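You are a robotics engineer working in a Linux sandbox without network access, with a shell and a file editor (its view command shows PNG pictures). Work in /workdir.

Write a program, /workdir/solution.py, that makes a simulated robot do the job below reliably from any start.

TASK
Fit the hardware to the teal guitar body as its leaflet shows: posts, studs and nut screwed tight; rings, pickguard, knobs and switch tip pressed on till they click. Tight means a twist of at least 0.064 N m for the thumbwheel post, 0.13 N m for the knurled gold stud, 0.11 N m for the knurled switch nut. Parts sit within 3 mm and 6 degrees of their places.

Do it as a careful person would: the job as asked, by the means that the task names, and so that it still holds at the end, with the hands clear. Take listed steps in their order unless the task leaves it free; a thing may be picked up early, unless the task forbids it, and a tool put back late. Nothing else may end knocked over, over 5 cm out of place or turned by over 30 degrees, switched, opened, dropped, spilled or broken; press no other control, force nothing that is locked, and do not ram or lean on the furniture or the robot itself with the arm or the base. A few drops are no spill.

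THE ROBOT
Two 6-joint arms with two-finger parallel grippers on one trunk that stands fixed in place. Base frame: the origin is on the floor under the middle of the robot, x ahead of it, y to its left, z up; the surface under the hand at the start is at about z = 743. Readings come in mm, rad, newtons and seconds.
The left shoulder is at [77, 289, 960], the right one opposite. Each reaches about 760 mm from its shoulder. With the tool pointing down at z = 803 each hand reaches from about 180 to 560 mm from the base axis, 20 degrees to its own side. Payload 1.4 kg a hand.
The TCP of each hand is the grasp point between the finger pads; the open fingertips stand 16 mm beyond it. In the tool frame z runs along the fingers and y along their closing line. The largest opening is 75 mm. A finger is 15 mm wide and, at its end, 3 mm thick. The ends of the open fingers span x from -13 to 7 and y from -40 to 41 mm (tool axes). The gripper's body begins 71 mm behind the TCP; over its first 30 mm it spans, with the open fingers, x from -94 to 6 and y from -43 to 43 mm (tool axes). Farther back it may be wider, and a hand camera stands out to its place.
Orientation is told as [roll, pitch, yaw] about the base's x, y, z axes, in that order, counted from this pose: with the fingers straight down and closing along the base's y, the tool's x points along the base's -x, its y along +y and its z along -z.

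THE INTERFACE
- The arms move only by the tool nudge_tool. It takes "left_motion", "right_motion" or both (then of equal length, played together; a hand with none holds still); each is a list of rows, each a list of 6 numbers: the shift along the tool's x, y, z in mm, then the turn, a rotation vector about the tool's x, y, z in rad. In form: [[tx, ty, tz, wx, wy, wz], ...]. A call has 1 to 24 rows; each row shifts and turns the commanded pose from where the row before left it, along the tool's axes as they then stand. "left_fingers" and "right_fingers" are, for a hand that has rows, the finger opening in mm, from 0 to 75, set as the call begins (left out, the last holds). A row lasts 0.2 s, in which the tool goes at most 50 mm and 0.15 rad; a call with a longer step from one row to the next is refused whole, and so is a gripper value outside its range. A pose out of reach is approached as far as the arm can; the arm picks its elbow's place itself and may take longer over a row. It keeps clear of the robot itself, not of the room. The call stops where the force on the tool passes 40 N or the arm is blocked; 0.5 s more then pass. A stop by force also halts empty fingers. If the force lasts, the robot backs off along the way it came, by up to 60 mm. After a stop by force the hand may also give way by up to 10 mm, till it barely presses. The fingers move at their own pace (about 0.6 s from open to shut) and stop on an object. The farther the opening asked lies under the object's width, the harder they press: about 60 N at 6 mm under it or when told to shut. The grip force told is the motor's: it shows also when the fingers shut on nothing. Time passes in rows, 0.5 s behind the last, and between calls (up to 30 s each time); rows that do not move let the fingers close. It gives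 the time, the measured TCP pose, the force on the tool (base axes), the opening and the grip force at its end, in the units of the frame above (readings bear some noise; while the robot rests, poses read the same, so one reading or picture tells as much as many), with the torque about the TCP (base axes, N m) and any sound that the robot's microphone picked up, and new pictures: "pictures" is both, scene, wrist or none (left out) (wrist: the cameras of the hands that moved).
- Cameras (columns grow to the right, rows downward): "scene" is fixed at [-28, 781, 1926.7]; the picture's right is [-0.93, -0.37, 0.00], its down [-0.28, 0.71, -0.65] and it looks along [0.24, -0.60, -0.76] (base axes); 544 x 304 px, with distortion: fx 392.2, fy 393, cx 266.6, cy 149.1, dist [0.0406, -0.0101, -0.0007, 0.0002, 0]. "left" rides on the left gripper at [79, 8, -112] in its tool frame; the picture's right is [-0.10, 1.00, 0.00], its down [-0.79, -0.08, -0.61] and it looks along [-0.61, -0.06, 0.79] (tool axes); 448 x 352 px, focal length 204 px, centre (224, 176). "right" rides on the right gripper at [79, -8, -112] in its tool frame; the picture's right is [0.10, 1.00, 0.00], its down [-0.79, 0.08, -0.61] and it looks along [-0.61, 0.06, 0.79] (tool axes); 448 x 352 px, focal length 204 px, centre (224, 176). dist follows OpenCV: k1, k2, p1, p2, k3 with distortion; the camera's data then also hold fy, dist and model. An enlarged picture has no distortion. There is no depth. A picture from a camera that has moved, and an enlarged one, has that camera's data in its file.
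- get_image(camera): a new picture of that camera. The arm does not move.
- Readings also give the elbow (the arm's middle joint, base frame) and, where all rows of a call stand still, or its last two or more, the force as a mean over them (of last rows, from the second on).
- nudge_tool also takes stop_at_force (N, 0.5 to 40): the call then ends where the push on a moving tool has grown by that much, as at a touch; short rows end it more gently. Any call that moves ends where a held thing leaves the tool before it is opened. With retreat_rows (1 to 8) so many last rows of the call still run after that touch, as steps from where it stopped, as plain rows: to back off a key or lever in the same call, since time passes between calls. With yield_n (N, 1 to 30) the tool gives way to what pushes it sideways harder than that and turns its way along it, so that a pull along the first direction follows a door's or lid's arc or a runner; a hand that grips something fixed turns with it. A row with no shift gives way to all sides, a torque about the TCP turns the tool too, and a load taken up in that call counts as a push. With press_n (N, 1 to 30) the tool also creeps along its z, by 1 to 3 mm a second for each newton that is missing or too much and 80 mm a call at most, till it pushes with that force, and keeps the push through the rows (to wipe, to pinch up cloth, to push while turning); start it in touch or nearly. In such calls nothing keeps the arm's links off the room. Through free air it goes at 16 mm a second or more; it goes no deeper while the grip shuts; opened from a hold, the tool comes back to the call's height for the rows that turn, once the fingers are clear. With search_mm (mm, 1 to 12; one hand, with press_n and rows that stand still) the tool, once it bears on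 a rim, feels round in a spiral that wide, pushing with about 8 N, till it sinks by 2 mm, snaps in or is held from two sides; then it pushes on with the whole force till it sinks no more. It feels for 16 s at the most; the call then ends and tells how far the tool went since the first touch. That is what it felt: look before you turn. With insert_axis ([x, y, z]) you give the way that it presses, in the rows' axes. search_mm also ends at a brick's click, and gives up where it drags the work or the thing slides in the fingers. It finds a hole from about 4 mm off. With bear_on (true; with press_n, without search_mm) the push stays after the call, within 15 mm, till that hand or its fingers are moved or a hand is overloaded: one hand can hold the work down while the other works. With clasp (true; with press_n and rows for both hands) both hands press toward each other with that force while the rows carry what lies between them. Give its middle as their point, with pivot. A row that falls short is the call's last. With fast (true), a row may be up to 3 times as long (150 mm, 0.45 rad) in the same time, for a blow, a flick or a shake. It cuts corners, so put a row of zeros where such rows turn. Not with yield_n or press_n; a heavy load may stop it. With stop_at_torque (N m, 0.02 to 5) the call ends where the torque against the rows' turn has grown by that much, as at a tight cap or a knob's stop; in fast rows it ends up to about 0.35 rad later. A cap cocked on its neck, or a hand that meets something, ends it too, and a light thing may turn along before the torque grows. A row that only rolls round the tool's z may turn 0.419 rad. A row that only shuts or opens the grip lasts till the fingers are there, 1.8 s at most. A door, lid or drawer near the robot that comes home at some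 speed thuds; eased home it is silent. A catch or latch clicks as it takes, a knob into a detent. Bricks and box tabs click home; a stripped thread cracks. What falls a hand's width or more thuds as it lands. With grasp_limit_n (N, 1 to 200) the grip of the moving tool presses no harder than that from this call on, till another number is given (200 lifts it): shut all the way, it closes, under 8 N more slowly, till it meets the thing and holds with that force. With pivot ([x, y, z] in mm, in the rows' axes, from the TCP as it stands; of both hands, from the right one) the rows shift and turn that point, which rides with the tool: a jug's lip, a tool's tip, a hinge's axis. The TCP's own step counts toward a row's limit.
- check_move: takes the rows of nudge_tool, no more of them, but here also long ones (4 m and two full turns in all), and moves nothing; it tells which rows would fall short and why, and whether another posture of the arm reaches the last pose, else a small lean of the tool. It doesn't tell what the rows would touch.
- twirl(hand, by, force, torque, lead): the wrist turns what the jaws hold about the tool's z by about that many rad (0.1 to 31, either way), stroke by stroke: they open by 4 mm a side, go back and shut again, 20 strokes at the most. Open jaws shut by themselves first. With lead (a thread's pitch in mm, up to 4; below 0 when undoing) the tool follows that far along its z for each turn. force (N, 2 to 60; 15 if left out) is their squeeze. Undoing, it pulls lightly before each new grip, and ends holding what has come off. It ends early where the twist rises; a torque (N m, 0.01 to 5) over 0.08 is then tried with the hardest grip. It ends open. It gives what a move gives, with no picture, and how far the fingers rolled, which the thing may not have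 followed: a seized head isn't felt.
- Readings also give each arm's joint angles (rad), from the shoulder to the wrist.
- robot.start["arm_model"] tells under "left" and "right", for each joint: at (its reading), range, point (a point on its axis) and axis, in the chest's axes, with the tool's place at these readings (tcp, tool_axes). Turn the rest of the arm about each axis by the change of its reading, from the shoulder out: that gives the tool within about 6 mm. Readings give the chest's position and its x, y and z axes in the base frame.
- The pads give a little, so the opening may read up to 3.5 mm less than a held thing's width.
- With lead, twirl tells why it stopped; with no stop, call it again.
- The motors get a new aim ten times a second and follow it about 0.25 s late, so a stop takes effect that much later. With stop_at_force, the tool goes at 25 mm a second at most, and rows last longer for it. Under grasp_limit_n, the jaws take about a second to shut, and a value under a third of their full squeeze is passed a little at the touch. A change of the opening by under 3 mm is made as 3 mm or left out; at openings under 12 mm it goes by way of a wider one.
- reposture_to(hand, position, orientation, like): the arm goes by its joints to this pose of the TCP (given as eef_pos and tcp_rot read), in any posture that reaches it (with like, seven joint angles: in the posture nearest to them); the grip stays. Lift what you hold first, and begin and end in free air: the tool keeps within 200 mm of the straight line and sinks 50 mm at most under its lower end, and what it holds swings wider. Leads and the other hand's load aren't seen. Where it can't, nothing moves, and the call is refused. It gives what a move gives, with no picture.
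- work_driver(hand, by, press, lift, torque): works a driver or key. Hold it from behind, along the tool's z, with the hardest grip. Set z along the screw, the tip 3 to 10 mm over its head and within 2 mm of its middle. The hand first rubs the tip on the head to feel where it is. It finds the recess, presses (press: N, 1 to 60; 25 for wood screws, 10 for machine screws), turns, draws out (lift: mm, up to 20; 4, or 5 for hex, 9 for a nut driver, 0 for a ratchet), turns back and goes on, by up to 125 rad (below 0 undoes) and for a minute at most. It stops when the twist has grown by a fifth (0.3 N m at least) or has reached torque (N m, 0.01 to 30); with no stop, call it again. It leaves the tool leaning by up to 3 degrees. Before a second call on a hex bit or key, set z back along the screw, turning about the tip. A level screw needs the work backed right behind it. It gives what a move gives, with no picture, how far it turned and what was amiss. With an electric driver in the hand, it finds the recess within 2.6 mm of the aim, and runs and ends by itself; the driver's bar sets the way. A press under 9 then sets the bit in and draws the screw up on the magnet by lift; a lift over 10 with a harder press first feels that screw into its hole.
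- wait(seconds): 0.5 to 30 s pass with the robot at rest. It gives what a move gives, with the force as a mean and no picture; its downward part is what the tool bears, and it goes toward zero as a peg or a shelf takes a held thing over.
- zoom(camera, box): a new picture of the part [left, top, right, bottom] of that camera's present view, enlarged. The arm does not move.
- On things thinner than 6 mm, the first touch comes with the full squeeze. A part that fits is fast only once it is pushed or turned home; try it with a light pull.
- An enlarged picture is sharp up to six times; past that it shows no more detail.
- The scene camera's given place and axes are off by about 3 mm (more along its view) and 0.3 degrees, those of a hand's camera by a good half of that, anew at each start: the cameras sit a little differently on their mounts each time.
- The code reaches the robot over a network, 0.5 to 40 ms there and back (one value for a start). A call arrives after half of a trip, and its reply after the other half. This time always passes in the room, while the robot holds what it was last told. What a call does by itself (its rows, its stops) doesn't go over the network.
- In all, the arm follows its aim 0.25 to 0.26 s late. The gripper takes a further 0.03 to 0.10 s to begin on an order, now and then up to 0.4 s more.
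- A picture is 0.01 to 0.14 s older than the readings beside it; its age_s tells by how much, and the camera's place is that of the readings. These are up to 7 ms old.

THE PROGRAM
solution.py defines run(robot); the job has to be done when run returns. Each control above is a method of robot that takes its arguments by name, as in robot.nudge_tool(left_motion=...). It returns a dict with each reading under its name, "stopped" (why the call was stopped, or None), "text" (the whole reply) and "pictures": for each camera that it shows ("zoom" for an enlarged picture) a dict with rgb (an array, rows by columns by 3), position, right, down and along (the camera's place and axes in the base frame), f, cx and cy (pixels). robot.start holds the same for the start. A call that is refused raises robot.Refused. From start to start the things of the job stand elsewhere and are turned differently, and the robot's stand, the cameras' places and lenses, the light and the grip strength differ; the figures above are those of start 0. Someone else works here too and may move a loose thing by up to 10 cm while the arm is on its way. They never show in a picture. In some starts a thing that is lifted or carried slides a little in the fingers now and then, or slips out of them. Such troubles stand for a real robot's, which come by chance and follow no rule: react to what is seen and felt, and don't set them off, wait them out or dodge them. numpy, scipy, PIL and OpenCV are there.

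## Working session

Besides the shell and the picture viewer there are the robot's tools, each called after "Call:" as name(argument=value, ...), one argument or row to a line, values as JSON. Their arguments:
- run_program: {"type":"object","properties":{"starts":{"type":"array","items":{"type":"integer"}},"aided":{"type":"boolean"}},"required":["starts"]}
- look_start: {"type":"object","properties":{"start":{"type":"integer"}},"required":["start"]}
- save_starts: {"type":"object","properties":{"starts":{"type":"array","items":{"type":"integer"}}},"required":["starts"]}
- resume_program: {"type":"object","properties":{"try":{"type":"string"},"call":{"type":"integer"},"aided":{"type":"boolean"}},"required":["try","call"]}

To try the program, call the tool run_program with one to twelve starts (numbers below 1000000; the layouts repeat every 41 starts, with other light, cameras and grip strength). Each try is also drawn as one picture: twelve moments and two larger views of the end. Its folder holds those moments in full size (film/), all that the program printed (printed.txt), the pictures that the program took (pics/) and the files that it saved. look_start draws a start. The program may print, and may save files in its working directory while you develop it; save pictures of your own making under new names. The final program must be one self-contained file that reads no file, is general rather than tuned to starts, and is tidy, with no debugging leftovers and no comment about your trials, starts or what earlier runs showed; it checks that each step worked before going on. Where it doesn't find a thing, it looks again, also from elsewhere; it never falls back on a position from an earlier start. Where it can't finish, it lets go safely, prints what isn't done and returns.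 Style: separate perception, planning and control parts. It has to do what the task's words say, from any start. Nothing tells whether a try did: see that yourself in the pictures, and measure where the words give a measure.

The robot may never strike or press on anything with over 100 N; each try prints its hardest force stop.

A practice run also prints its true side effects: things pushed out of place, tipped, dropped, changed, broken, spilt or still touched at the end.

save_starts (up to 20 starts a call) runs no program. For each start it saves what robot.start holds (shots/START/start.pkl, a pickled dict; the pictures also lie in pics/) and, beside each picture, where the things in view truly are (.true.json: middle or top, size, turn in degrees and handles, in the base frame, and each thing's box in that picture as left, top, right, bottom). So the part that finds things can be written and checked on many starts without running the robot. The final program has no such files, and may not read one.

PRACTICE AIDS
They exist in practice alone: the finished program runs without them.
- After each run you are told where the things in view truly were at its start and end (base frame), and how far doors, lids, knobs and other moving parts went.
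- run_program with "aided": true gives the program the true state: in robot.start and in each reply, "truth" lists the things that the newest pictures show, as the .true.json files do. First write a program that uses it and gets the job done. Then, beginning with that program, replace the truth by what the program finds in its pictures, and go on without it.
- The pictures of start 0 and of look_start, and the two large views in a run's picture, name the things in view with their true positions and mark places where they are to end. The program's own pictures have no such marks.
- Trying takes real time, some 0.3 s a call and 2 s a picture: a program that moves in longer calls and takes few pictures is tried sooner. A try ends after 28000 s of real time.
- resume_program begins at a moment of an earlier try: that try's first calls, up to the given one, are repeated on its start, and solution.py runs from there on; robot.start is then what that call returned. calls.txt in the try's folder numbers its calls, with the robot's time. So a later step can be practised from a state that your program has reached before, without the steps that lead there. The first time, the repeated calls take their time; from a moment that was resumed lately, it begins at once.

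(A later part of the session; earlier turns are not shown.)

```bash
cd /workdir; cat src/50_planning* | head -c 29000
```

```text
# =====================================================================================================
# PLANNING: which hand takes a part how, where it is put down on the way, and the paths between
# =====================================================================================================

PAD = np.array([-0.3, 0, 11.5])     # the middle of a fingertip's pad
FINGERTIP = np.array([(-4.8, 0, 16.3), (5.0, 0, 16.3)])
CORNER_LEAD = (-0.2, 0, 0.2, 0.8), (-2, 0, 3, 4.5)    # by tilt: a thin part is held by the fingertips' lower corner
PICK_GAP, RELEASE_GAP = 5.0, 2.5    # between each open finger and the part
LOWEST_WAY = BODY_LEVEL - 25        # things that are not charted may be so high
MOVE_COST, DRAG_COST = 4.0, 8.0     # of putting a part down and taking it again, and of sliding it along
TIPPING_COST = 16.0                 # of setting it on an edge and letting it tip over
FAR = 450.0                         # from an arm's base: a part beyond this may be hard to reach
OUTERMOST = 680.0                   # and one beyond this must not be pushed sideways, lest it get out of reach
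VIEWING_LINE = np.array([0.3, 0, -0.954])    # in the tool's axes: to the camera, from what it sees best
EYE = np.array([(79.0, 0, -112)])
HAND_BALLS = np.array([(-42.0, 0, -72), (111, 0, -128), (0, -20, 14), (0, 20, 14)])    # which the robot keeps off itself
TRUNK_CORNER, TRUNK_ROOM = np.array([113, 426, 822]), np.array([127, 51, 50, 50])
SHOULDER_BALL, SHOULDER_ROOM = np.array([41, 297, 1000]), 155
EASY_ELBOW, STRETCHED_ELBOW = 0.53, 0.38    # the straightest that the elbow may be for fine work, and at all


def points_on(solid, pitch):
    """Points on a solid's surface, about a pitch apart."""
    shares = np.array([(i, j, 24 - i - j) for i in range(25) for j in range(25 - i)]) / 24
    points = np.vstack([solid.corners, *(shares @ solid.corners[ConvexHull(solid.corners).simplices])])
    spaced = np.unique(np.rint(points / pitch), axis=0, return_index=True)[1]
    return points[np.union1d(spaced, np.arange(len(solid.corners)))]


FINGER_POINTS = np.vstack([points_on(FINGERS[1][0], 7), points_on(FINGERS[1][1], 25)])
TIP_POINTS = np.array([point for point in points_on(FINGERS[1][0], 1.6) if point[2] > 2])
BULK_POINTS = np.vstack([points_on(solid, 40) for solid in (
    PALM, Solid([(x, y, z) for x in (-90, 4) for y in (-42, 42) for z in (-210, -101)]),
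    Solid([(79 + x, y, -112 + z) for x, z in ((5, 11), (-13, -3), (3, -23.4), (21, -9.4)) for y in (-25, 25)]))])
WRIST_POINTS = np.array([(x, y, z) for x in (-92, -30, 34) for y in (-33, 33) for z in (42, 106)]
                        + [(x, y, z) for x in (-34, 34) for y in (-45, 45) for z in (-36, 42)], float)


def finger_points(opening, points=FINGER_POINTS):
    one = points + Y * np.minimum(opening, 75)[..., None, None] / 2
    return np.concatenate([one, one * [1, -1, 1]], -2)


def carried_by(tools, points):
    return points @ np.swapaxes(tools[..., :3, :3], -1, -2) + tools[..., None, :3, 3]


def bulk_points(arm, tools):
    """Points on the hand, its camera and the wrist, for tool poses that are within reach."""
    wrists = joint_frames(arm.base, np.nan_to_num(backward(arm.base, tools)))[3]
    return np.concatenate([carried_by(tools, BULK_POINTS), carried_by(wrists, WRIST_POINTS)], -2)


def tilt_of(tools):
    return np.arctan2(-tools[..., 2, 0], -tools[..., 2, 2])


def own_room(tools):
    """How far (mm) the hand is from where the robot steers it clear of its own trunk and shoulders."""
    balls = carried_by(tools, HAND_BALLS)
    balls[..., 1] = np.abs(balls[..., 1])
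    trunk = np.linalg.norm(np.maximum(balls - TRUNK_CORNER, 0), axis=-1) - TRUNK_ROOM
    return np.minimum(trunk.min(-1), np.linalg.norm(balls[..., 0, :] - SHOULDER_BALL, axis=-1) - SHOULDER_ROOM)


def blind(tools, places, relief):
    """Whether the trunk's edge or something on the bench may hide places from the hand's camera."""
    line = np.linspace(places, carried_by(tools, EYE)[..., 0, :], 13, axis=-2)[..., 3:10, :]
    return TRUNK[cells(line[..., -1, :])] | (relief.clearance(line, 0) < 3)


def elbow_room(arm, tools, straight=EASY_ELBOW):
    """How freely the arm can still move about these poses (rad); a nearly straight elbow counts as a limit."""
    angles = arm.as_read(backward(arm.base, tools))
    rooms = leeway(angles), (angles[..., 2] - straight) / 2, (own_room(forward(arm.base, angles)) - 5) / 100
    return np.nan_to_num(np.min(rooms, 0), nan=-1.0)


def tightness(arm, tools, opening, relief, straight=EASY_ELBOW):
    """How near each tool pose is to the arm's limits or to other things; infinite where it cannot be taken."""
    room = elbow_room(arm, tools, straight)
    possible = room > 0.03
    cost = 30 * np.maximum(0.3 - room[possible], 0) ** 2
    fingers = carried_by(tools[possible], finger_points(np.broadcast_to(opening, possible.shape)[possible]))
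    bulk = bulk_points(arm, tools[possible])
    for points, margin, headroom, penalty in ((fingers, 0, -1.5, np.inf), (fingers, 2, -1.5, 3), (fingers, 6, -1.5, 0.7),
                                              (bulk, 4, 2, np.inf), (bulk, 12, 7, 3), (bulk, 24, 14, 1)):
        cost += np.where(relief.clearance(points, margin) < headroom, penalty, 0)
    costs = np.full(possible.shape, np.inf)
    costs[possible] = cost
    return costs


def pose_costs(arm, tools, opening, relief, pressing=False):
    """How awkward it is to hold a part with the tool in each of these poses, or to press it down there."""
    tilt, side = tilt_of(tools), np.abs(tools[..., 2, 1])
    sensible = (np.abs(tilt) < 1.4) & (side < 0.9)
    costs = np.where(sensible, 4 * tilt ** 2 + 30 * side ** 2, np.inf)
    costs[sensible] += 1.5 * blind(tools[sensible], carried_by(tools[sensible], FINGERTIP).mean(-2), relief)
    costs[sensible] += tightness(arm, tools[sensible], np.broadcast_to(opening, costs.shape)[sensible], relief)
    if pressing:
        possible = np.isfinite(costs)
        angles = backward(arm.base, tools[possible])
        aims = arm.as_read(angles) + give(arm.base, angles, tools[possible][:, :3, 3], 25)
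        costs[possible] += 0.5 * np.clip(5 - np.minimum(own_room(forward(arm.base, aims)), 200 * leeway(aims)), 0, 30)
    return costs


def catches_bed(tools, widths, relief):
    """Whether open fingers that sink till they touch would, as they shut, meet what a thin part lies on."""
    wide, narrow = (relief.clearance(carried_by(tools, finger_points(widths + gaps)), 0) for gaps in (2 * PICK_GAP + 8, -6))
    return wide > narrow + 1.5


def edgewise_grasps(kind, tipped):
    """Pinches by its edges for an oblong part that lies tipped over."""
    pose = resting(kind, 0 * Z, 0, tipped)
    (left, _, _), (right, _, top) = (limit(apply(pose, kind.shape.corners), 0) for limit in (np.min, np.max))
    place = inverse(pose) @ shift((left + right) / 2, 0, max(top - 9, top / 2 + 2))
    return [(place @ hand_pose(0 * Z, yaw, tilt) @ shift(-PAD), right - left, 3, True)
            for yaw in (-np.pi / 2, np.pi / 2) for tilt in np.radians(np.arange(-40, 55, 10))]


@cache
def grasps_of(kind):
    """Tool poses in a part's frame, their widths, costs that grow away from its middle, and which are pinches."""
    grasps = []
    for k, (x, y, yaw, width) in enumerate(kind.grips + kind.pinches):
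        pinch = k >= len(kind.grips)
        for tilt in np.radians(np.arange(-180, 180, 5 if kind.folds else 4.5)):
            hand = hand_pose(0 * Z, yaw, tilt) @ shift(-PAD)
            height = kind.floor + max(-apply(hand, FINGERTIP)[:, 2].min(), 4)
            if kind.shape.corners[:, 2].max() < kind.floor + 6:
                hand = shift(apply(turn(Z * yaw), X * np.interp(tilt, *CORNER_LEAD))) @ hand
            cost = np.hypot(x, y) / 12 + 5 * (not 6 < width < 60) + 3 * pinch
            grasps.append((shift(x, y, height) @ hand, width, cost, pinch))
    for tipped in kind.lying[kind.lying < 3] if kind.folds else ():
        grasps += edgewise_grasps(kind, tipped)
    return [np.array(column) for column in zip(*grasps)]


def look_alikes(kind, pose):
    """The poses that a part's symmetry makes equal to this one."""
    if not kind.folds and lean(pose) > 0.05:
        pose = pose @ turn(Z * np.arctan2(pose[2, 1], pose[2, 0]))
    count = kind.folds or 24
    return np.array([pose @ turn(Z * 2 * np.pi * k / count) for k in range(count)])


class Station:
    """A pose of a part; for each arm and grasp, the cost of holding it there and the tool pose that does it."""

    def __init__(self, kind, pose, arms, bench, relief, fitting=False, misses=()):
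        grasps, widths, grasp_costs, pinches = grasps_of(kind)
        tools = look_alikes(kind, pose)[:, None] @ grasps
        corners = apply(pose, kind.shape.corners)
        foot = corners[:, 2].min()
        lowest = max(foot + min(kind.floor, 0.8), min(foot, relief.widened(0)[cells(origin(pose))]))
        tools[..., 2, 3] += np.clip(lowest - carried_by(tools, FINGERTIP)[..., 2].min(-1), 0, 3.5)
        openings = widths + 2 * (RELEASE_GAP if fitting else PICK_GAP)
        bed = max(bench.level_at(origin(pose)), min(np.median(relief.widened(0)[cells(corners)]), foot + 4))
        afloat = shift(0, 0, 0 if fitting else max(bed - foot, 0)) @ tools
        costs = np.array([pose_costs(arm, afloat, openings, relief, fitting and kind.clicks) for arm in arms]) + grasp_costs / 2
        if kind is PLATE and bed > bench.level_at(origin(pose)) + 2:
            costs += 6 * catches_bed(tools, widths, relief)
        for miss in misses:
            apart = inverse(pose @ miss @ shift(PAD)) @ tools @ shift(PAD)
            same_way = np.trace(apart[..., :3, :3], axis1=-2, axis2=-1) > 1 + 2 * np.cos(0.4)
            costs += (np.linalg.norm(apart[..., :3, 3], axis=-1) < 10) * (2 + same_way + 3 * apart[..., 1, 1] ** 4)
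        if fitting:
            tilts = tilt_of(tools)
            costs += (4 if kind.torque else 15) * tilts ** 2 + np.where(pinches | (np.abs(tilts) > 1), np.inf, grasp_costs)
        self.pose, self.fitting, self.costs = pose, fitting, costs.min(1)
        self.tools = tools[costs.argmin(1), np.arange(len(grasps))]


class Move:
    """The cheapest way for one arm to take a part from a station to one of some others, given what remains to do there.

    Its grasp is the tool's pose in the part's frame.
    """

    def __init__(self, kind, arms, start, stations, remaining):
        totals = start.costs + np.array([station.costs for station in stations]) + np.reshape(remaining, (-1, 1, 1))
        station, arm, grasp = np.unravel_index(totals.argmin(), totals.shape)
        self.cost, self.arm, self.width = totals.min(), arms[arm], grasps_of(kind)[1][grasp]
        self.grasp = inverse(start.pose) @ start.tools[arm, grasp]
        self.target, self.last = stations[station].pose, stations[station].fitting
        say('plan', kind.name, 'n', len(stations), 'total', totals.min(), 'pick', start.costs[arm, grasp], 'put', stations[station].costs[arm, grasp], arms[arm].side, 'w', self.width, 'tilt', tilt_of(start.tools[arm, grasp]), tilt_of(stations[station].tools[arm, grasp]), 'side', start.tools[arm, grasp][2, 1], stations[station].tools[arm, grasp][2, 1], 'lean', lean(start.pose), lean(self.target), 'from', origin(start.pose), 'to', station, origin(self.target), 'mins', start.costs.min(1))  #D

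    def like(self, other):
        difference = inverse(self.grasp) @ other.grasp
        return self.arm is other.arm and length(rotvec(difference)) < 0.35 and length(origin(difference)) < 25


def resting_poses(bench, part):
    """Poses in which a part might be put down between two moves."""
    kind = part.kind
    ways = [(yaw, 0) for yaw in np.arange(0, 2 * np.pi / (kind.folds or 12), np.pi / 6)]
    if lean(part.pose) > 0.8 and not kind.folds:
        ways += [(yaw, kind.lying[0]) for yaw in np.arange(8) * np.pi / 4 if len(kind.lying)]
    return [resting(kind, spot, *way) for spot in bench.free_spots(part) for way in ways
            if spot[2] < bench.table + 1 or not way[1]]


def tipping_poses(bench, arm, part):
    """Leaning poses from which a part that is let go falls upright, or else from its back onto its side."""
    corners = part.kind.shape.corners
    roll, pitch = np.arctan(np.ptp(corners[:, :2], axis=0) / np.ptp(corners[:, 2]))    # at which it is in balance
    leans = [Y * roll / 3, X * pitch / 3, Y * (roll - 0.18)]
    if lean(part.pose) > 2.25:
        leans = [X * (pitch - 0.15), Y * (np.pi / 2 + 0.3)]
    pivots = [corners[apply(turn(vector), corners)[:, 2].argmin()] for vector in leans]
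    spots = [spot for spot in bench.free_spots(part) if spot[2] < bench.table + 1]
    return [resting(part.kind, spot + Z * (4 - pivot[2]), yaw) @ turn_about(pivot, vector)
            for spot in sorted(spots, key=lambda spot: abs(length((spot - arm.base)[:2]) - 360))[:5]
            for yaw in np.arange(8) * np.pi / 4 for pivot, vector in zip(pivots, leans)]


def nearest_of(arms, place):
    return min(arms, key=lambda arm: length(place - arm.base))


def onward_costs(kind, stations, detours):
    """What it costs to bring a part from each station to the first, by further stations if need be."""
    costs = np.array([station.costs for station in stations])
    stopovers = np.add(detours, MOVE_COST * (2 if kind in (POST, STUD) else 1))
    remaining = np.r_[0, np.full(len(stations) - 1, np.inf)]
    for _ in range(3):
        onward = (costs + remaining[:, None, None]).min(0)
        remaining = np.minimum(remaining, (costs + onward).min((1, 2)) + stopovers)
    return remaining


def next_move(bench, arms, part, goal=None):
    """The first move of the cheapest chain that takes a part to its goal or else out of the way.

    There is none for a part that had better be drawn nearer first.
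    """
    kind, relief = part.kind, bench.relief(part)
    start = Station(kind, part.pose, arms, bench, relief, misses=part.misses)
    arm, taking = nearest_of(arms, part.middle), start.costs.min()
    if np.isinf(taking):
        return None
    if taking > DRAG_COST and length((part.middle - arm.base)[:2]) > FAR:
        cost, _, way = best_drag(bench, arm, part)
        if taking > max(DRAG_COST + cost, 1 + Station(kind, shift(way) @ part.pose, arms, bench, relief).costs.min()):
            return None
    stations = [] if goal is None else [Station(kind, goal, arms, bench, relief, fitting=True)]
    if goal is None or (start.costs + stations[0].costs).min() >= taking + stations[0].costs.min() + MOVE_COST:
        stations += [Station(kind, pose, arms, bench, relief) for pose in resting_poses(bench, part)]
    detours = [length(origin(station.pose) - part.middle) / 400 for station in stations]
    moves = []
    if stations:
        moves.append(Move(kind, arms, start, stations, detours if goal is None else onward_costs(kind, stations, detours)))
    if not moves or moves[0].cost > taking + TIPPING_COST:
        stations = [Station(kind, pose, arms, bench, relief) for pose in tipping_poses(bench, arm, part)]
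        if stations:
            moves.append(Move(kind, arms, start, stations, [TIPPING_COST + 4 * lean(station.pose) for station in stations]))
    return min((move for move in moves if np.isfinite(move.cost)), key=lambda move: move.cost, default=None)


def best_drag(bench, arm, part):
    """How the shut fingertips slide a part nearer or into the open, from behind (a ring: from within) or on its top.

    Gives the cost, the tool's first pose in the part's frame, and its way.
    """
    kind, surroundings = part.kind, bench.relief(part)
    corners = part.corners
    foot, top = corners[:, 2].min(), corners[:, 2].max()
    hook = min(apply(part.pose, kind.hooks), key=lambda place: length(place - arm.base))
    outward, distance = np.arctan2(*(hook - arm.base)[1::-1]), length((part.middle - arm.base)[:2])
    far = distance > FAR
    widest = 2 if distance > (OUTERMOST if part.snags else FAR) else 8
    hands = np.array([hand_pose(0 * Z, outward, tilt) @ turn(Z * roll)
                      for tilt in np.arange(0.3 * far, 1.15, 0.06) for roll in np.linspace(-1.6, 1.6, 5)])
    tips = carried_by(hands, FINGERTIP)
    hands[:, :3, 3] = np.r_[hook[:2], top] - np.c_[tips.mean(1)[:, :2], tips[..., 2].min(1)]
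    afloat = Z * max(bench.level_at(hook) - foot, 0)
    relief = Relief(surroundings.widened(0), kind.shape.placed(shift(afloat) @ part.pose))
    options = []
    for bend in 0.35 * np.arange(-widest, widest + 1):
        inward = apply(turn(Z * (outward + bend)), -X)
        back, behind = unit(part.middle - hook) if kind is RING else -inward, np.arange(0, 42, 3)
        tools = np.array([hands] + [shift(back * gap - Z * min(top - foot - 0.5, 6)) @ hands for gap in behind])
        costs = tightness(arm, shift(afloat) @ tools, 0, relief, STRETCHED_ELBOW)
        costs += 2 * hands[:, 2, 2] + np.r_[8, behind / 20][:, None] + (2 if far else 0.5) * abs(bend)
        costs += sum(3 * max(snag @ inward, 0) ** 6 for snag in part.snags)
        costs += sum(2 * (hands[:, :3, 0] @ (part.pose @ miss)[:3, 0] > 0.8) for miss in part.misses)
        worst = np.zeros_like(costs)
        for span in (20, 40, 60) if kind.folds else (20,):
            worst = np.maximum(worst, tightness(arm, shift(afloat + inward * span) @ tools, 0, surroundings, STRETCHED_ELBOW))
            for margin, height, penalty in ((0, 5, 2), (0, 35, 3), (24, 40, 2 * far)):
                costs += penalty * (surroundings.clearance(corners + afloat + inward * span, margin) < -height)
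            totals = costs + worst - span / 20
            if widest > 2 or not kind.folds:
                onward = shift(inward * (span if widest > 2 else 3 * span)) @ part.pose
                totals += (min(Station(kind, onward, [arm], bench, surroundings).costs.min(), 12) - 6) / (1 if widest > 2 else 2)
            gap, hand = np.unravel_index(totals.argmin(), totals.shape)
            options.append((totals.min(), inverse(part.pose) @ tools[gap, hand], inward * (span + 6)))
            if os.environ.get('DBG'): print('%.2f %d: %.1f gap %d tilt %.2f roll %d worst %.1f' % (bend, span, totals.min(), gap, np.arccos(-hands[hand, 2, 2]), hand % 5, worst[gap, hand]))  #D
    cost, start, way = min(options, key=lambda option: option[0]); say('drag', kind.name, cost, way, 'tilt', np.arccos(-start[2, 2]), 'side', start[2, 1], apply(start, FINGERTIP).mean(0))  #D
    return min(options, key=lambda option: option[0])


def handiest(arm, target, relief, fitting):
    """Of the poses that are equal to a target, the one to which the arm best brings the part as it holds it."""
    kind = arm.held.kind
    targets, opening = look_alikes(kind, target), arm.width + 2 * (RELEASE_GAP if fitting else PICK_GAP)
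    for rise in (0, 2, 5):
        costs = pose_costs(arm, shift(Z * rise) @ targets @ inverse(arm.grip), opening, relief, fitting and kind.clicks)
        if np.isfinite(costs.min()):
            return targets[costs.argmin()]
    raise Trouble(f"the {kind.name} cannot be put there as it is held")


def spare_place(bench, arm):
    """Where an arm can best put down the part that it holds: upright if that can be, else as it is held."""
    part, relief = arm.held, bench.relief(arm.held)
    held = arm.tool @ arm.grip
    corners = apply(held, part.kind.shape.corners)
    as_held = [shift(spot - np.r_[corners.mean(0)[:2], corners[:, 2].min()]) @ held for spot in bench.free_spots(part)]
    poses = resting_poses(bench, part) + as_held
    if not poses:
        raise Trouble(f"there is no room to put the {part.kind.name} down")
    costs = [pose_costs(arm, look_alikes(part.kind, pose) @ inverse(arm.grip), arm.width + 2 * PICK_GAP, relief).min()
             + length(origin(pose) - origin(held)) / 400 + 5 * lean(pose) for pose in poses]
    return poses[np.argmin(costs)]


def within_reach(arm, tool, rise):
    """A pose so far over another, or as near to that as the arm reaches."""
    inward = unit(np.r_[(arm.base - origin(tool))[:2], 0])
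    poses = np.array([shift(Z * rise + inward * way) @ tool for way in range(60)])
    return poses[np.argmax(np.minimum(elbow_room(arm, poses, STRETCHED_ELBOW), 0))]


def paced(arm, path, speed):
    """A dense path of angles, cut into rows that are eased in and out; speed is in mm a row."""
    places = forward(arm.base, path)[:, :3, 3]
    steps = np.maximum(np.linalg.norm(np.diff(places, axis=0), axis=1), 300 * np.abs(np.diff(path, axis=0)).max(1))
    along = np.r_[0, np.cumsum(steps + 1e-6)]
    return np.column_stack([np.interp(eased(along[-1] / speed) * along[-1], along, joint) for joint in path.T])


def route(arm, goal, relief, load, opening, speed):
    """Angles that take the tool to a pose: over what is low, and round what is tall."""
    start, end = arm.angles, backward(arm.base, goal)
    if leeway(arm.as_read(end)) < -0.02:
        raise Trouble(f"a pose is out of the {arm.side} arm's reach")
    tucked = [np.r_[angles[0], 0.25, 1.8, 1.09, 0, 0] for angles in (start, (start + end) / 2, end)]
    options = []
    for vias in ([], tucked[1:2], tucked[:1], tucked[2:], tucked[::2]):
        stops = [start, *vias, end]
        tools = forward(arm.base, np.vstack([np.linspace(a, b, 60) for a, b in zip(stops, stops[1:])]))
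        points = np.concatenate([carried_by(tools, np.vstack([finger_points(opening), load])), bulk_points(arm, tools)], 1)
        for margin in (12, 4, 0):
            lift = np.maximum(16 - np.minimum(relief.clearance(points, margin), points[..., 2].min(1) - LOWEST_WAY), 0)
            scrapes = (lift > 200).sum()
            lift[lift > 200] = 0
            lift = np.minimum(np.maximum.accumulate(lift), np.maximum.accumulate(lift[::-1])[::-1])
            window = np.lib.stride_tricks.sliding_window_view
            lift = window(window(np.pad(lift, 16, "edge"), 17).max(1), 17).mean(1)
            raised = tools.copy()
            raised[:, 2, 3] += lift
            path = backward(arm.base, raised)
            if leeway(arm.as_read(path)).min() > -0.15:
                crowded = own_room(forward(arm.base, arm.as_read(path))).min() < 0
                options.append((scrapes * 3 + len(vias) + (12 - margin) / 2 + 2.5 * crowded, len(options), path))
        if options and min(options)[0] <= len(vias):
            break
    if not options:
        raise Trouble(f"the {arm.side} arm has no free way")
    path = min(options)[2]
    legs = [np.linspace(start, path[0], 8), path, np.linspace(path[-1], end, 8)]
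    return np.vstack([paced(arm, leg, speed) for leg in legs if np.ptp(leg, axis=0).max() > 1e-4] + [end])


def first_free(arm, tools, relief):
    """The first of some tool poses that the arm can take with ease, well over the bench."""
    good = (elbow_room(arm, tools) > 0.08) & (tools[:, 2, 3] > BODY_LEVEL + 65) & (tools[:, 0, 3] > 230)
    if relief is not None:
        good &= relief.clearance(np.concatenate([carried_by(tools, finger_points(75)), bulk_points(arm, tools)], 1), 24) > 20
    if not good.any():
        raise Trouble(f"the {arm.side} arm cannot look from there")
    return tools[good.argmax()]


def viewpoint(arm, eye, yaw, tilt, relief=None):
    """The tool pose nearest to a wished place of its camera that the arm can take."""
    changes = sorted(np.random.default_rng(0).normal(size=(600, 5)) * np.linspace(0, 4, 600)[:, None], key=length)
    tools = np.array([hand_pose(eye + 40 * c[:3], yaw + 0.2 * c[3], tilt + 0.08 * c[4]) for c in changes])
    return first_free(arm, tools @ shift(-origin(arm.mount)), relief)


def facing(arm, place, distance, roll, relief):
    """A tool pose from which the camera has a place well in view, from as straight above as can be."""
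    changes = sorted(np.random.default_rng(0).normal(size=(900, 5)) * np.linspace(0, 4, 900)[:, None], key=length)
    outward = np.arctan2(*(place - arm.base)[1::-1])
    tools = np.array([shift(place + np.r_[8 * c[:2], 0]) @ turn(np.r_[0.15 * c[2:4], 0])
                      @ hand_pose(0 * Z, outward + roll + 0.15 * c[4]) for c in changes])
    return first_free(arm, tools @ shift(distance * VIEWING_LINE - origin(arm.mount)), relief)


def finger_room(tools, width, solids, margin=0.5):
    """How far each finger can open from a part (mm) before it comes near one of the solids; below 0 if it has no place."""
    gaps = np.arange(0, 8.5, 0.5)
    points = carried_by(tools[..., None, :, :], finger_points(width + 2 * gaps, TIP_POINTS))
    free = np.ones(points.shape[:-1], bool)
    for solid in solids:
        near = ((points > solid.corners.min(0) - 2 * margin) & (points < solid.corners.max(0) + 2 * margin)).all(-1)
        free[near] &= solid.gap(points[near]) > margin
    return (np.cumprod(free.all(-1), -1).sum(-1) - 1) * 0.5


class Sweep:
    """The widest turn, clockwise from a first yaw of the hand to a last, that an arm can give a part in its thread.

    The fingers stay at least a rise over the height at which they hold the part when it is home, and so far ahead of its axis.
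    """

    def __init__(self, arm, tilt, ahead, rise, bench, part, seat, relief):
        self.arm, self.tilt, self.ahead, self.rise = arm, tilt, ahead, rise
        self.bench, self.kind, self.seat = bench, part.kind, seat
        self.straight, self.width = np.arctan2(*(part.middle - arm.base)[1::-1]), part.kind.grips[0][3]
        yaws = self.straight + np.arange(2.2, -2.2, -0.03)
        tools = np.array([self.pose(yaw) for yaw in yaws])
        tips = seat[2, 3] + self.kind.floor + rise
        solids = [solid for solid in bench.beside(part) if apply(inverse(bench.body), solid.corners)[:, 2].max() > tips]
        gaps, room = finger_room(shift(-Z) @ tools, self.width, solids, 2.8), elbow_room(arm, tools)
        good = (gaps >= 3) & (room > 0.06) & (relief.clearance(bulk_points(arm, tools), 12) > 7)
        run = max((run[good[run]] for run in np.split(np.arange(len(yaws)), np.flatnonzero(~good))), key=len)
        self.worth = 0.0
        if len(run) > 6:
            self.first, self.last, self.opening = yaws[run[0]], yaws[run[-1]], self.width + 2 * gaps[run].min()
            self.worth = (self.first - self.last) * (1 - abs(tilt) - abs(ahead) / 40) * min(0.5 + 2.5 * room[run].mean(), 1)

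    def pose(self, yaw, height=0.0):
        hand = hand_pose(0 * Z, yaw, self.tilt) @ shift(-PAD - X * self.ahead)
        height += self.kind.floor + 0.7 + self.rise - apply(hand, FINGERTIP)[:, 2].min()
        return shift(origin(self.bench.body @ self.seat) + Z * height) @ hand

    @property
    def yaw(self):
        return self.straight + wrap(heading(self.arm.tool @ DOWN) - self.straight)


def best_sweep(arms, rise, bench, part, seat):
    relief = bench.relief(part)
    ways = product(arms, (-0.15, 0, 0.1, 0.2, 0.3, 0.45), (0, 2, -3))
    sweep = max((Sweep(*way, rise, bench, part, seat, relief) for way in ways),
                key=lambda each: each.worth * (1.15 if each.arm.tool[2, 3] < BODY_LEVEL + 120 else 1))
    if not sweep.worth:
        raise Trouble(f"the hands have no room to turn the {part.kind.name}")
    return sweep
```

```bash
cd /workdir; cat src/60_arm* | head -c 29000
```

```text
# =====================================================================================================
# CONTROL 1: one arm with soft, sticky joints, and its camera
# =====================================================================================================

LAG = np.array([(-4.3, -10, -10, -7, -7.5, -7.5),        # rad by which a motor trails its aim, either way
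                (4.3, 7.5, 7, 7, 7.5, 7.5)]) * 1e-3
PLAY = np.array([2.7, 1.2, 0.8, 1.0, 1.4, 0.5]) * 1e-3   # rad by which a link trails its motor
SCATTER = np.array([1.8, 4, 5, 4, 2.5, 2.5]) * 1e-3      # rad by which a joint that moves misses its mark
SHOULDER, ELBOW = np.eye(6)[1:3]
ROW_LIMITS = np.array([49, 0.148])                       # mm and rad
VIEW = np.array([448, 352])


class Stopped(Trouble):
    """The robot ended a motion early."""


def fewest_joints(jacobian, error):
    """Turns that undo an error with as few joints as will do, since each that moves adds its own scatter."""
    options = []
    for used in (np.arange(1, 64)[:, None] >> np.arange(6)) & 1:
        part = jacobian * used
        step = np.linalg.solve(part.T @ part + 20 * np.eye(6), part.T @ error)
        options.append((16 * length(part @ step - error) ** 2 + length(part * SCATTER) ** 2, step))
    return min(options, key=lambda option: option[0])[1]


class Arm:
    def __init__(self, robot, side):
        self.robot, self.side, self.sign = robot, side, 1 if side == "left" else -1
        self.base = np.array([60.0, 300.0 * self.sign, 959.9])
        self.mount, self.f = camera_mount(self.sign), robot.start["pictures"][side]["f"]
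        self.errors = np.zeros(12)
        self.motors, self.slack = None, np.zeros(6)
        self.trim = np.zeros((2, 6))    # by which the motors are found to trail more than usual
        self.sounds = []
        self.held, self.grip, self.width = None, None, 0.0    # the part in the fingers, its pose and width there
        self.absorb(robot.start)
        self.aim, self.adrift = self.motors.copy(), True
        self.usual_offset = self.offset_of(robot.start["pictures"][side])

    # ---- readings

    def absorb(self, reply):
        def read(name):
            return np.array(reply[f"{self.side}_{name}"], float)

        q, sign = read("joint angles"), self.sign
        motors = np.array([-sign * q[0], q[1], q[3], q[4], sign * (q[5] - np.pi / 2), sign * q[6]])
        roll, pitch, yaw = read("tcp_rot")
        by_pose = backward(self.base, shift(read("eef_pos")) @ turn(Z * yaw) @ turn(Y * pitch) @ turn(X * roll) @ DOWN)
        if np.abs(by_pose - motors).max() < 0.008:
            motors = (motors + by_pose) / 2
        if self.motors is not None:
            self.slack = np.clip(self.slack - (motors - self.motors), -PLAY, PLAY)
        self.motors, self.opening, self.moment = motors, float(read("opening")), read("moment")
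        self.force = read("mean force" if f"{self.side}_mean force" in reply else "contact_force")
        self.sounds += [str(value) for name, value in reply.items() if "sound" in name or "heard" in name]
        return reply

    @property
    def links(self):
        return self.motors + self.slack

    @property
    def angles(self):
        return self.links + self.errors[:6] + self.errors[6:12] * (self.links - USUAL_ANGLES)

    @property
    def tool(self):
        return forward(self.base, self.angles)

    @property
    def clicked(self):
        return any("snap" in sound or "click" in sound for sound in self.sounds)

    @property
    def empty(self):
        return self.opening < 0.6 * self.width - 1.6

    def as_read(self, angles):
        return USUAL_ANGLES + (angles - self.errors[:6] - USUAL_ANGLES) / (1 + self.errors[6:12])

    # ---- pictures

    def finder(self, tool=None):
        """A blank picture with the whole view's geometry."""
        return Picture(np.zeros((*VIEW[::-1], 0)), self.f, VIEW / 2, (self.tool if tool is None else tool) @ self.mount)

    def offset_of(self, shot):
        return shot["position"] - origin(forward(self.base, self.motors) @ camera_mount(self.sign))

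    def shoot(self, middle, zoom):
        half = VIEW / zoom / 2
        middle = np.clip(middle, half, VIEW - half)
        if zoom > 1.05:
            return self.robot.zoom(camera=self.side, box=np.r_[middle - half, middle + half].tolist())["pictures"]["zoom"]
        return self.robot.get_image(camera=self.side)["pictures"][self.side]

    def picture(self, middle=VIEW / 2, zoom=1.0):
        """Take a picture; if its camera's place shows that the arm has crept on since it was read, read it again."""
        shot = self.shoot(middle, zoom)
        if length(self.offset_of(shot) - self.usual_offset) > 0.9:
            say('  crept', self.offset_of(shot) - self.usual_offset)  #D
            self.absorb(self.robot.wait(seconds=0.5))
            shot = self.shoot(middle, zoom)
        self.usual_offset += (self.offset_of(shot) - self.usual_offset) / 4
        return Picture(shot["rgb"], shot["f"], (shot["cx"], shot["cy"]), self.tool @ self.mount,
                       hand_solids(self.tool, self.opening))

    def picture_of(self, points, margin):
        """The closest picture that shows the points with so many mm around them."""
        finder = self.finder()
        pixels = np.clip(finder.project(points), 0, VIEW)
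        extent = np.ptp(pixels, axis=0) + 2 * margin * self.f / max(np.median(finder.depth(points)), 50)
        return self.picture((pixels.min(0) + pixels.max(0)) / 2, np.clip((VIEW / extent).min(), 1, 6))

    def panorama(self, zoom=4):
        """The half of the view that the hand leaves free, pieced together from enlarged pictures."""
        tiles = [self.picture(VIEW * (column + 0.5, row + 0.5) / zoom, zoom * 0.99)
                 for row in range((zoom + 1) // 2) for column in range(zoom)]
        return pieced_together(self.picture(), tiles)

    # ---- motion

    def synchronise(self):
        """Give the robot an absolute aim, since rows only ever move it by differences."""
        pose = forward(self.base, self.aim)
        orientation = Rotation.from_matrix((pose @ DOWN)[:3, :3]).as_euler("xyz").tolist()
        try:
            reply = self.robot.reposture_to(hand=self.side, position=origin(pose).tolist(), orientation=orientation)
        except self.robot.Refused:
            return
        self.adrift = bool(self.absorb(reply)["stopped"])

    def rows(self, aims):
        poses = forward(self.base, np.vstack([self.aim, aims]))
        steps = np.linalg.inv(poses[:-1]) @ poses[1:]
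        return np.c_[steps[:, :3, 3], Rotation.from_matrix(steps[:, :3, :3]).as_rotvec()]

    def play(self, aims, opening=None, **options):
        """Send aims for the motors, a fifth of a second each."""
        aims = np.clip(aims, RANGES[:, 0] + 0.004, RANGES[:, 1] - 0.004)
        longest = ROW_LIMITS * (3 if options.get("fast") else 1)
        while (sizes := np.linalg.norm(self.rows(aims).reshape(-1, 2, 3), axis=2) / longest).max() > 1:
            aims = np.vstack([np.linspace(a, b, int(size) + 2)[1:] for a, b, size in zip([self.aim, *aims], aims, sizes.max(1))])
        if opening is not None:
            options[f"{self.side}_fingers"] = float(np.clip(opening, 0, 75))
        for part in np.array_split(aims, -(-len(aims) // 24)):
            try:
                reply = self.absorb(self.robot.nudge_tool(**{f"{self.side}_motion": self.rows(part).tolist()}, **options))
            except self.robot.Refused as refusal:
                raise Trouble(f"the {self.side} arm refuses: {refusal}") from refusal
            self.aim = part[-1]
            failure = reply["stopped"] or next((name for name in reply if "out of reach" in name), None)
            if failure:
                self.aim, self.adrift = self.motors.copy(), True
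                if not reply["stopped"]:
                    self.synchronise()
                raise Stopped(f"the {self.side} arm: {failure}")

    def lead_at(self, angles):
        """How far below or above the links the aims must lie to move them; the shoulder's share grows with its load."""
        out = length((origin(joint_frames(self.base, angles)[4]) - self.base)[:2])
        return LAG * (1 + SHOULDER * np.interp(out, (280, 420, 490), (0, 0.6, 1.1))) + np.outer([-1, 1], PLAY) + self.trim

    def learn(self, ways, wanted):
        """Take note of how far the joints that were led down (-1) or up (1) fell short."""
        short = np.clip(wanted - self.links, LAG[0], LAG[1])
        self.trim = np.clip(self.trim + 0.25 * short * (ways == [[-1], [1]]), 0.8 * LAG[0], -0.8 * LAG[0])

    def follow(self, path, opening=None, rest=1, free=True, fingers_first=False, **options):
        """Move through true joint angles, with aims that lead by as much as friction and play take up."""
        path = self.as_read(np.asarray(path))
        limits, lead, aims = self.lead_at(path[-1]), self.aim - self.links, []
        for angles, step in zip(path, np.diff(np.vstack([self.links, path]), axis=0)):
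            lead = np.clip(np.clip(lead, *limits) + step * np.ptp(limits, axis=0) / 0.001, *limits)
            aims.append(angles + lead)
        self.play([self.aim] * fingers_first + aims + aims[-1:] * rest, opening, **options)
        if free and rest:
            self.learn(np.select(lead == limits, (-1, 1), 0), path[-1])

    def step(self, turns, free=True, rows=1, **options):
        """Turn some joints a little, while the aims of the others rest in the middle of their friction."""
        limits, wanted, before = self.lead_at(self.motors), self.links + turns, self.motors
        aim = wanted + np.select([turns < 0, turns > 0], limits, limits.mean(0) - self.slack)
        self.play(np.linspace(aim - turns, aim, rows + 1)[1:], **options)
        if free:
            self.learn(np.sign(turns), wanted + np.sign(turns) * SCATTER * (np.abs(self.motors - before) < 0.0008))

    def relax(self, rows=1, **options):
        """Bring all aims to where the joints neither push nor move, and would sooner sink than rise."""
        neutral = self.motors + self.lead_at(self.motors).mean(0) + 0.002 * (SHOULDER + ELBOW)
        self.play(np.linspace(self.aim, neutral, rows + 1)[1:], **options)

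    def miss(self, pose, point):
        """The shift of a point on the tool, and the turn, that are still lacking to a pose."""
        return np.r_[apply(pose, point) - apply(self.tool, point), rotvec(pose @ inverse(self.tool))]

    def settle(self, pose, point, weights, tries):
        """Close in on a pose till the weighted miss is under 1; tell how large it is in the end."""
        trim = self.trim
        for _ in range(tries):
            error = weights @ self.miss(pose, point)
            say('   settle', _, self.miss(pose, point) * [1, 1, 1, 57, 57, 57], length(error))  #D
            if length(error) < 1:
                break
            self.step(fewest_joints(weights @ jacobian_at(self.base, self.angles, apply(self.tool, point)), error))
        error = weights @ self.miss(pose, point)
        if error[2] < -1.5:    # held up by something, which tells nothing of the friction
            self.trim = trim
        return length(error)

    def through(self, poses):
        """The angles for a row of poses, of which all but the last may be left out if they are out of reach."""
        path = backward(self.base, np.array(poses))
        reached = leeway(self.as_read(path)) > -0.02
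        if not reached[-1] or reached.mean() < 0.7:
            raise Trouble(f"a pose is out of the {self.side} arm's reach")
        return path[reached]

    def line(self, start, end, speed):
        """Angles along a straight line that is eased in and out; speed is in mm a row."""
        span = max(length(origin(end) - origin(start)), 150 * length(rotvec(end @ inverse(start))))
        return self.through([blend(start, end, share) for share in eased(span / speed)])

    def glide(self, pose, speed=12.0, **options):
        self.follow(self.line(self.tool, pose, speed), **options)

    def push(self, pose, point, force):
        """Aim so far beyond a pose that the joints' springs press a point of the tool down with a force (N)."""
        angles = self.through([pose])[0]
        beyond = give(self.base, angles, apply(pose, point), force)
        aim = self.as_read(angles) + beyond + np.clip(beyond, *self.lead_at(angles))
        self.play(np.vstack([np.linspace(self.aim, aim, 7)[1:], aim, aim]))
```

```bash
cd /workdir; cat src/80_skills* | head -c 29500
```

```text
# =====================================================================================================
# CONTROL 3: taking, placing, pressing and screwing
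# =====================================================================================================

WRIST_DRAG = 0.2     # N m that the wrist's friction may add to the torque that it tells
PAD_GIVE = 2.0       # mm by which the opening reads less than what is held
PRESSES = (16, 23, 29, 33)
DRAG_FORCE = 7.0     # N with which fingertips that cannot get behind a part bear on its top
RUB_RADIUS, RUB_TURNS = 3.5, 3
SWEEP_WEIGHTS = np.diag([0.6, 0.6, 0.8, 20, 20, 15])


class Hand:
    """What one arm can do with one part."""

    def __init__(self, robot, arm, part):
        self.robot, self.arm, self.bench, self.part, self.kind = robot, arm, robot.bench, part, part.kind

    # ---- taking and letting go

    def depth(self, grasp):
        """How far the fingers reach below the part's top in a grasp."""
        return self.part.corners[:, 2].max() - apply(self.part.pose @ grasp, FINGERTIP)[:, 2].min()

    def above(self, grasp, height):
        return within_reach(self.arm, self.part.pose @ grasp, height)

    def safely_above(self, grasp, height):
        """A pose over a grasp, unless the part has turned out to lie so that the hand has no room there."""
        pose = self.above(grasp, height)
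        if self.bench.relief(self.part).clearance(bulk_points(self.arm, pose), 2) < -12:
            raise Trouble(f"the hand has no room at the {self.kind.name}")
        return pose

    def rise(self, height, speed=8):
        self.arm.glide(within_reach(self.arm, self.arm.tool, height), speed)

    def lift(self, height):
        """Raise the held part, unless it turns out to be fast on the body."""
        arm, start = self.arm, self.arm.tool
        self.rise(height, 5)
        say(' lifted', height, arm.tool[2, 3] - start[2, 3], arm.force)  #D
        if arm.force[2] < -9 or (arm.force[2] < -5 and arm.tool[2, 3] < start[2, 3] + height - 7):
            arm.glide(start, 4, free=False)
            self.part.fast = True
            raise Trouble(f"the {self.kind.name} does not come free")

    def sight(self, reach):
        """Look at the loose part; where something may hide it, go by the last look if this one fails."""
        hidden = blind(self.arm.tool, self.part.middle, self.bench.relief(self.part))
        try:
            sight_part(self.arm, self.bench, self.part, reach, 0.6 if hidden else 0.45)
        except Lost:
            if not hidden:
                raise

    def approach(self, grasp, width):
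        """Look at the part from over a grasp, with the fingers out of the way if there is room for that."""
        arm, pose = self.arm, self.above(grasp, self.depth(grasp) + 36)
        roomy = self.bench.relief(self.part).clearance(apply(pose, finger_points(75)), 24) > 0
        if not roomy:
            arm.play([arm.aim], width + 2 * PICK_GAP)
        try:
            self.robot.travel(arm, pose, 75 if roomy else None)
            self.sight(18)
        except Trouble:
            self.part.misses.append(grasp)
            raise

    def straddle(self, grasp, opening):
        """Lower the open fingers round the part."""
        arm = self.arm
        for height, tolerances in ((self.depth(grasp) + 6, (2, 2, 4)), (0, (1.3, 1.3, 0.8))):
            weights = np.diag(1 / np.r_[tolerances, 0.04, 0.04, 0.03 if self.kind.folds else 0.1])
            arm.glide(self.safely_above(grasp, height + 1), 7, opening=opening if height else None)
            for _ in range(3):
                arm.settle(self.safely_above(grasp, height), PAD, weights, 5)
                self.sight(5)
                say(' take', height, arm.miss(self.above(grasp, height), PAD)[:3], arm.force)  #D
                miss = length(weights @ arm.miss(self.above(grasp, height), PAD))
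                if miss < 1.4:
                    break
            if miss > np.clip(1.25 * self.depth(grasp) - 1.5, 4, 6):
                raise Trouble(f"the fingers do not get round the {self.kind.name}")

    def shut(self, narrowest, widest):
        """Shut the fingers; tell whether they hold something of about the right width."""
        arm = self.arm
        arm.play([arm.aim], 0)
        say(' closed', arm.opening, narrowest, widest, arm.force)  #D
        arm.width = arm.opening + PAD_GIVE
        return narrowest < arm.width < widest

    def seize(self, grasp, width):
        arm = self.arm
        thin = self.depth(grasp) < 4
        self.part.touched = True
        self.part.misses.append(grasp)
        self.straddle(inverse(self.part.pose) @ self.above(grasp, 2 * thin), width + 2 * PICK_GAP)
        if thin:
            arm.push(self.above(grasp, 0), PAD, 4)
        if not self.shut(0.45 * width + 1, width + 6):
            raise Lost(f"the fingers missed the {self.kind.name}")
        self.part.misses, self.part.snags = [], []
        arm.held, arm.grip = self.part, inverse(arm.tool) @ self.part.pose
        arm.grip = shift(-Y * apply(arm.grip @ grasp, PAD)[1]) @ arm.grip

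    def take(self, grasp, width):
        self.seize(grasp, width)
        self.lift(16)
        sight_grip(self.arm, 1.0)

    def let_go(self):
        """Open the fingers and draw them up along their pads, so that neither scoops the part up."""
        arm = self.arm
        self.part.pose, arm.held = arm.tool @ arm.grip, None
        gap = finger_room(shift(Z) @ arm.tool, arm.width, self.bench.beside(self.part))
        clear = within_reach(arm, arm.tool @ shift(-35 * Y * arm.tool[2, 1]), 35)
        arm.glide(clear, 8, opening=arm.width + 2 * max(gap, RELEASE_GAP), fingers_first=True)

    def fall(self):
        """How the held part's foot shifts, per rad, when the shoulder alone lowers it."""
        arm = self.arm
        return jacobian_at(arm.base, arm.angles, origin(arm.tool @ arm.grip))[:3] @ SHOULDER

    def lower(self, depth):
        self.arm.step(SHOULDER * depth / -self.fall()[2], False, 4)

    def put_down(self, target):
        arm = self.arm
        target = handiest(arm, target, self.bench.relief(self.part), fitting=False)
        self.robot.travel(arm, within_reach(arm, target @ inverse(arm.grip), 20))
        sight_grip(arm, 1.0)
        arm.glide(within_reach(arm, target @ inverse(arm.grip), 7), 6)
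        self.lower(17)
        say(' down', six(inverse(target) @ arm.tool @ arm.grip), (arm.aim - arm.links) * 1e3, arm.lead_at(arm.motors)[1] * 1e3)  #D
        arm.relax()
        self.let_go()
        self.sight(10)

    def plan_drag(self):
        cost, start, way = best_drag(self.bench, self.arm, self.part)
        if np.isinf(cost):
            raise Trouble(f"the hands have no way to move the {self.kind.name}")
        return start, way

    def draw_nearer(self):
        """Slide a part that cannot well be gripped where it lies along the table with the shut fingertips; tell which way."""
        arm, part = self.arm, self.part
        self.approach(self.plan_drag()[0], 0)
        start, way = self.plan_drag()
        part.misses.append(start)
        arm.play([arm.aim], 0)
        self.robot.travel(arm, self.above(start, self.depth(start) + 14))
        self.sight(8)
        arm.glide(self.above(start, 0), 5)
        low, part.touched = self.above(start, -11), True
        down, along = arm.line(arm.tool, low, 2), arm.line(low, shift(way) @ low, 5)
        bearing = give(arm.base, down[-1], apply(low, PAD), DRAG_FORCE * (self.depth(start) < 1))
        arm.follow(np.vstack([down + np.linspace(0, bearing, len(down)), along + bearing]), free=False)
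        say(' dragged', arm.force, origin(arm.tool) - origin(low))  #D
        if bearing.any():
            arm.relax(4)
        keep('drag', arm.picture_of(part.corners, 40), kind=self.kind.name, pose=shift(way * .7) @ part.pose)  #D
        part.pose = shift(0.7 * way) @ part.pose
        part.misses.clear()
        self.rise(40)
        return way

    # ---- fitting; a seat is the fitted part's pose in the body's frame

    def offset(self, seat):
        """The part's pose in its seat's frame."""
        return inverse(self.bench.body @ seat) @ (self.part.pose if self.arm.held is None else self.arm.tool @ self.arm.grip)

    def look(self, seat, loose=1.0):
        """Measure the part's offset from its seat."""
        arm, bench, part = self.arm, self.bench, self.part
        if arm.held is None:
            sight_seated(arm, bench, part, seat, loose)
        else:
            picture = sight_grip(arm, min(loose / 2, 1), bench.around(part, origin(arm.tool)))
            sight_body(arm, bench, origin(seat), loose, [picture], part.solids)
        say(' at', six(self.offset(seat)), 'F', arm.force, 'open', arm.opening)  #D
        return self.offset(seat)

    def over(self, seat, height):
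        """The tool's pose with the held part so high over its seat."""
        return self.bench.body @ seat @ shift(Z * height) @ inverse(self.arm.grip)

    def bring(self, seat):
        """Carry the part over its seat; return the seat, turned as suits the hand."""
        body = self.bench.body
        seat = inverse(body) @ handiest(self.arm, body @ seat, self.bench.relief(self.part), fitting=True)
        self.robot.travel(self.arm, within_reach(self.arm, self.over(seat, self.kind.entries[0]), 12))
        self.look(seat, 4)
        return seat

    def aim(self, seat, level, height=2.6):
        """Hold the part so high over a level that the shoulder alone would lower it onto its seat's axis there."""
        arm, kind = self.arm, self.kind
        tolerance = 0.35 if kind in HUMBUCKERS else 1.5 if level > 20 else 0.5
        drift = self.fall() / -self.fall()[2]
        weights = np.diag([1 / tolerance, 1 / tolerance, 1.4 / height, 40, 40, 0.8 * kind.shape.radius / tolerance if kind.folds else 4])
        weights[:2, 2] = drift[:2] / tolerance
        for _ in range(3):
            pose = shift(-drift * height) @ self.over(seat, level)
            if length(weights @ arm.miss(pose, origin(arm.grip))) < 1.25:
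                break
            arm.settle(pose, origin(arm.grip), weights, 6)
            if self.is_past(seat, level):
                break

    def rub(self, seat, level, force):
        """Lead the held part round in a spiral while it bears lightly on a level, for it to drop in."""
        arm, shares = self.arm, np.linspace(0, 1, 23)[1:]
        radii = RUB_RADIUS * np.interp(shares, (0, 0.8, 1), (0.2, 1, 0.1))
        spiral = [shift(apply(turn(Z * 2 * np.pi * RUB_TURNS * share), X * radius)) for share, radius in zip(shares, radii)]
        path = arm.through(spiral @ self.over(seat, min(level, self.offset(seat)[2, 3]) - 2.5))
        arm.follow(path + give(arm.base, arm.angles, origin(arm.tool @ arm.grip), force), free=False)

    def is_past(self, seat, level):
        """Whether the held part has got by a level over its seat."""
        place = origin(self.look(seat))
        way = level - self.kind.rest
        return place[2] < level - min(4 if self.kind.clicks else 1.8, way / 2) and length(place[:2]) < (5 if way > 3 else 1.5)

    def enter(self, seat, level):
        """Lower the held part past a level over its seat at which it meets the body."""
        arm = self.arm
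        for _ in range(5):
            arm.glide(self.over(seat, level + 3.5), 5)
            self.look(seat)
            self.aim(seat, level)
            self.lower(arm.tool[2, 3] - self.over(seat, level - 7)[2, 3])
            for rubs in range(3):
                if rubs:
                    self.rub(seat, level, self.kind.friction + 2.5 * (rubs - 1))
                if self.is_past(seat, level):
                    return
                say(' MISSED')  #D
            arm.relax(2)
            self.lift(6)
        raise Trouble(f"the {self.kind.name} does not go in")

    def press(self, seat, force):
        """Push the held part down and ease off again; tell how high over its seat it is then."""
        arm = self.arm
        with suppress(Stopped):
            arm.push(self.over(seat, self.offset(seat)[2, 3]), origin(arm.grip), force)
        say(' pressed', force, arm.force, arm.sounds, six(inverse(self.bench.body @ seat) @ arm.tool @ arm.grip))  #D
        arm.relax(4)
        return self.look(seat)[2, 3]

    def insert(self, seat):
        """Lead the held part down to where it rests in its seat; one that clicks is pressed home."""
        arm, kind = self.arm, self.kind
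        arm.sounds.clear()
        for level in kind.entries:
            self.enter(seat, level)
        arm.glide(self.over(seat, kind.rest), 4, free=False)
        self.look(seat)
        for force in (4, 7, 10):
            if self.press(seat, force) < kind.rest + 2.5:
                break
        if self.offset(seat)[2, 3] > kind.caught and not arm.clicked:
            raise Trouble(f"the {kind.name} sticks on its way down")
        for force in PRESSES:
            if kind.clicks and not arm.clicked:
                self.press(seat, force)
        if kind.clicks and not arm.clicked:
            raise Trouble(f"the {kind.name} does not click")

    # ---- screwing

    def stroke(self, sweep, start, end, sink=0.0, pace=0.14, **options):
        """Turn the hand about the part's axis, from one yaw to another."""
        shares = np.linspace(0, 1, int(abs(end - start) / pace) + 2)[1:]
        self.arm.follow(self.arm.through([sweep.pose(start + share * (end - start), -share * sink) for share in shares]), **options)

    def holds_against(self, sweep, torque):
        """Twist the gripped part a little farther; tell whether it stands the torque."""
        for yaw in sweep.yaw - np.arange(1, 11) * 0.025:
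            self.stroke(sweep, yaw, yaw, rest=0, free=False)
            say('  twist', (self.arm.aim - self.arm.motors)[5] * 1e3, sweep.yaw, self.arm.moment, self.arm.force)  #D
            if self.arm.moment[2] > torque:
                return True
        return False

    def take_hold(self, sweep):
        """Shut the fingers on the part at the beginning of a sweep, unless they would catch something else."""
        arm = self.arm
        if arm.settle(sweep.pose(sweep.first), PAD, SWEEP_WEIGHTS, 5) > 2:
            return False
        if self.shut(sweep.width - 2.5, sweep.width + 1.5):
            return True
        arm.play([arm.aim], sweep.opening)
        return False

    def turn_once(self, sweep):
        """Turn the gripped part through a sweep; tell whether it stood the torque from the start."""
        torque = self.kind.torque + WRIST_DRAG
        try:
            self.stroke(sweep, sweep.first, sweep.last, 0.8, rest=0, free=False, stop_at_torque=torque)
        except Stopped:
            say('  stopped', sweep.yaw, sweep.first, sweep.last)  #D
            return sweep.first - sweep.yaw < 0.35 and self.holds_against(sweep, torque)
        return False

    def reach_round(self, seat, sweep):
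        """Lower the open fingers round a part in its thread, at the beginning of a sweep."""
        arm = self.arm
        self.robot.travel(arm, sweep.pose(sweep.first, 22), sweep.opening + 10)
        sweep.rise = max(sweep.rise, 0.7 * self.look(seat, 4)[2, 3])
        for height in (9, 0.5):
            arm.glide(sweep.pose(sweep.first, height), 6, opening=sweep.opening)
            arm.settle(sweep.pose(sweep.first, height), PAD, SWEEP_WEIGHTS, 5)
            self.look(seat)

    def take_bearings(self, seat):
        """Between strokes, undo the drift that many rows add up to, and look at the part."""
        self.arm.synchronise()
        self.look(seat)

    def swing_back(self, sweep):
        self.stroke(sweep, sweep.yaw, sweep.first, pace=0.28, opening=sweep.opening, fingers_first=True, fast=True)

    def slacken(self, seat, sweep):
        """Turn the part back by a few strokes."""
        sweep.first, sweep.last = sweep.last, sweep.first
        self.reach_round(seat, sweep)
        for _ in range(3):
            if self.take_hold(sweep):
                self.stroke(sweep, sweep.first, sweep.last, rest=0, free=False)
                self.swing_back(sweep)
        self.rise(20)

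    def screw(self, seat, sweep):
        """Turn the part in, stroke by stroke, till a fresh grip cannot turn it or it sinks under a sweep that is high."""
        arm, lowest = self.arm, sweep.rise
        self.reach_round(seat, sweep)
        turned, unseen, holds, slips = 0.0, 0.0, 0, 0
        while turned < 70 and slips < 5:
            sweep.rise = max(lowest, 0.7 * self.offset(seat)[2, 3])
            if lowest and self.offset(seat)[2, 3] < lowest - 1.2:
                return self.rise(20)
            if not self.take_hold(sweep):
                slips += 1
                self.take_bearings(seat)
                continue
            if self.turn_once(sweep):
                holds += 1
                arm.relax()
                if self.look(seat)[2, 3] < 1.6 or holds == 3:
                    arm.grip = inverse(arm.tool) @ self.part.pose
                    return self.let_go()
            angle = max(sweep.first - sweep.yaw, 0.3)
            turned, unseen, slips = turned + angle, unseen + angle, 0
            say(' stroke', turned, sweep.first, sweep.last, sweep.opening, arm.moment, arm.force, arm.opening)  #D
            self.swing_back(sweep)
            if unseen > 3.5:
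                unseen = 0.0
                self.take_bearings(seat)
        raise Trouble(f"the {self.kind.name} does not get tight")
```

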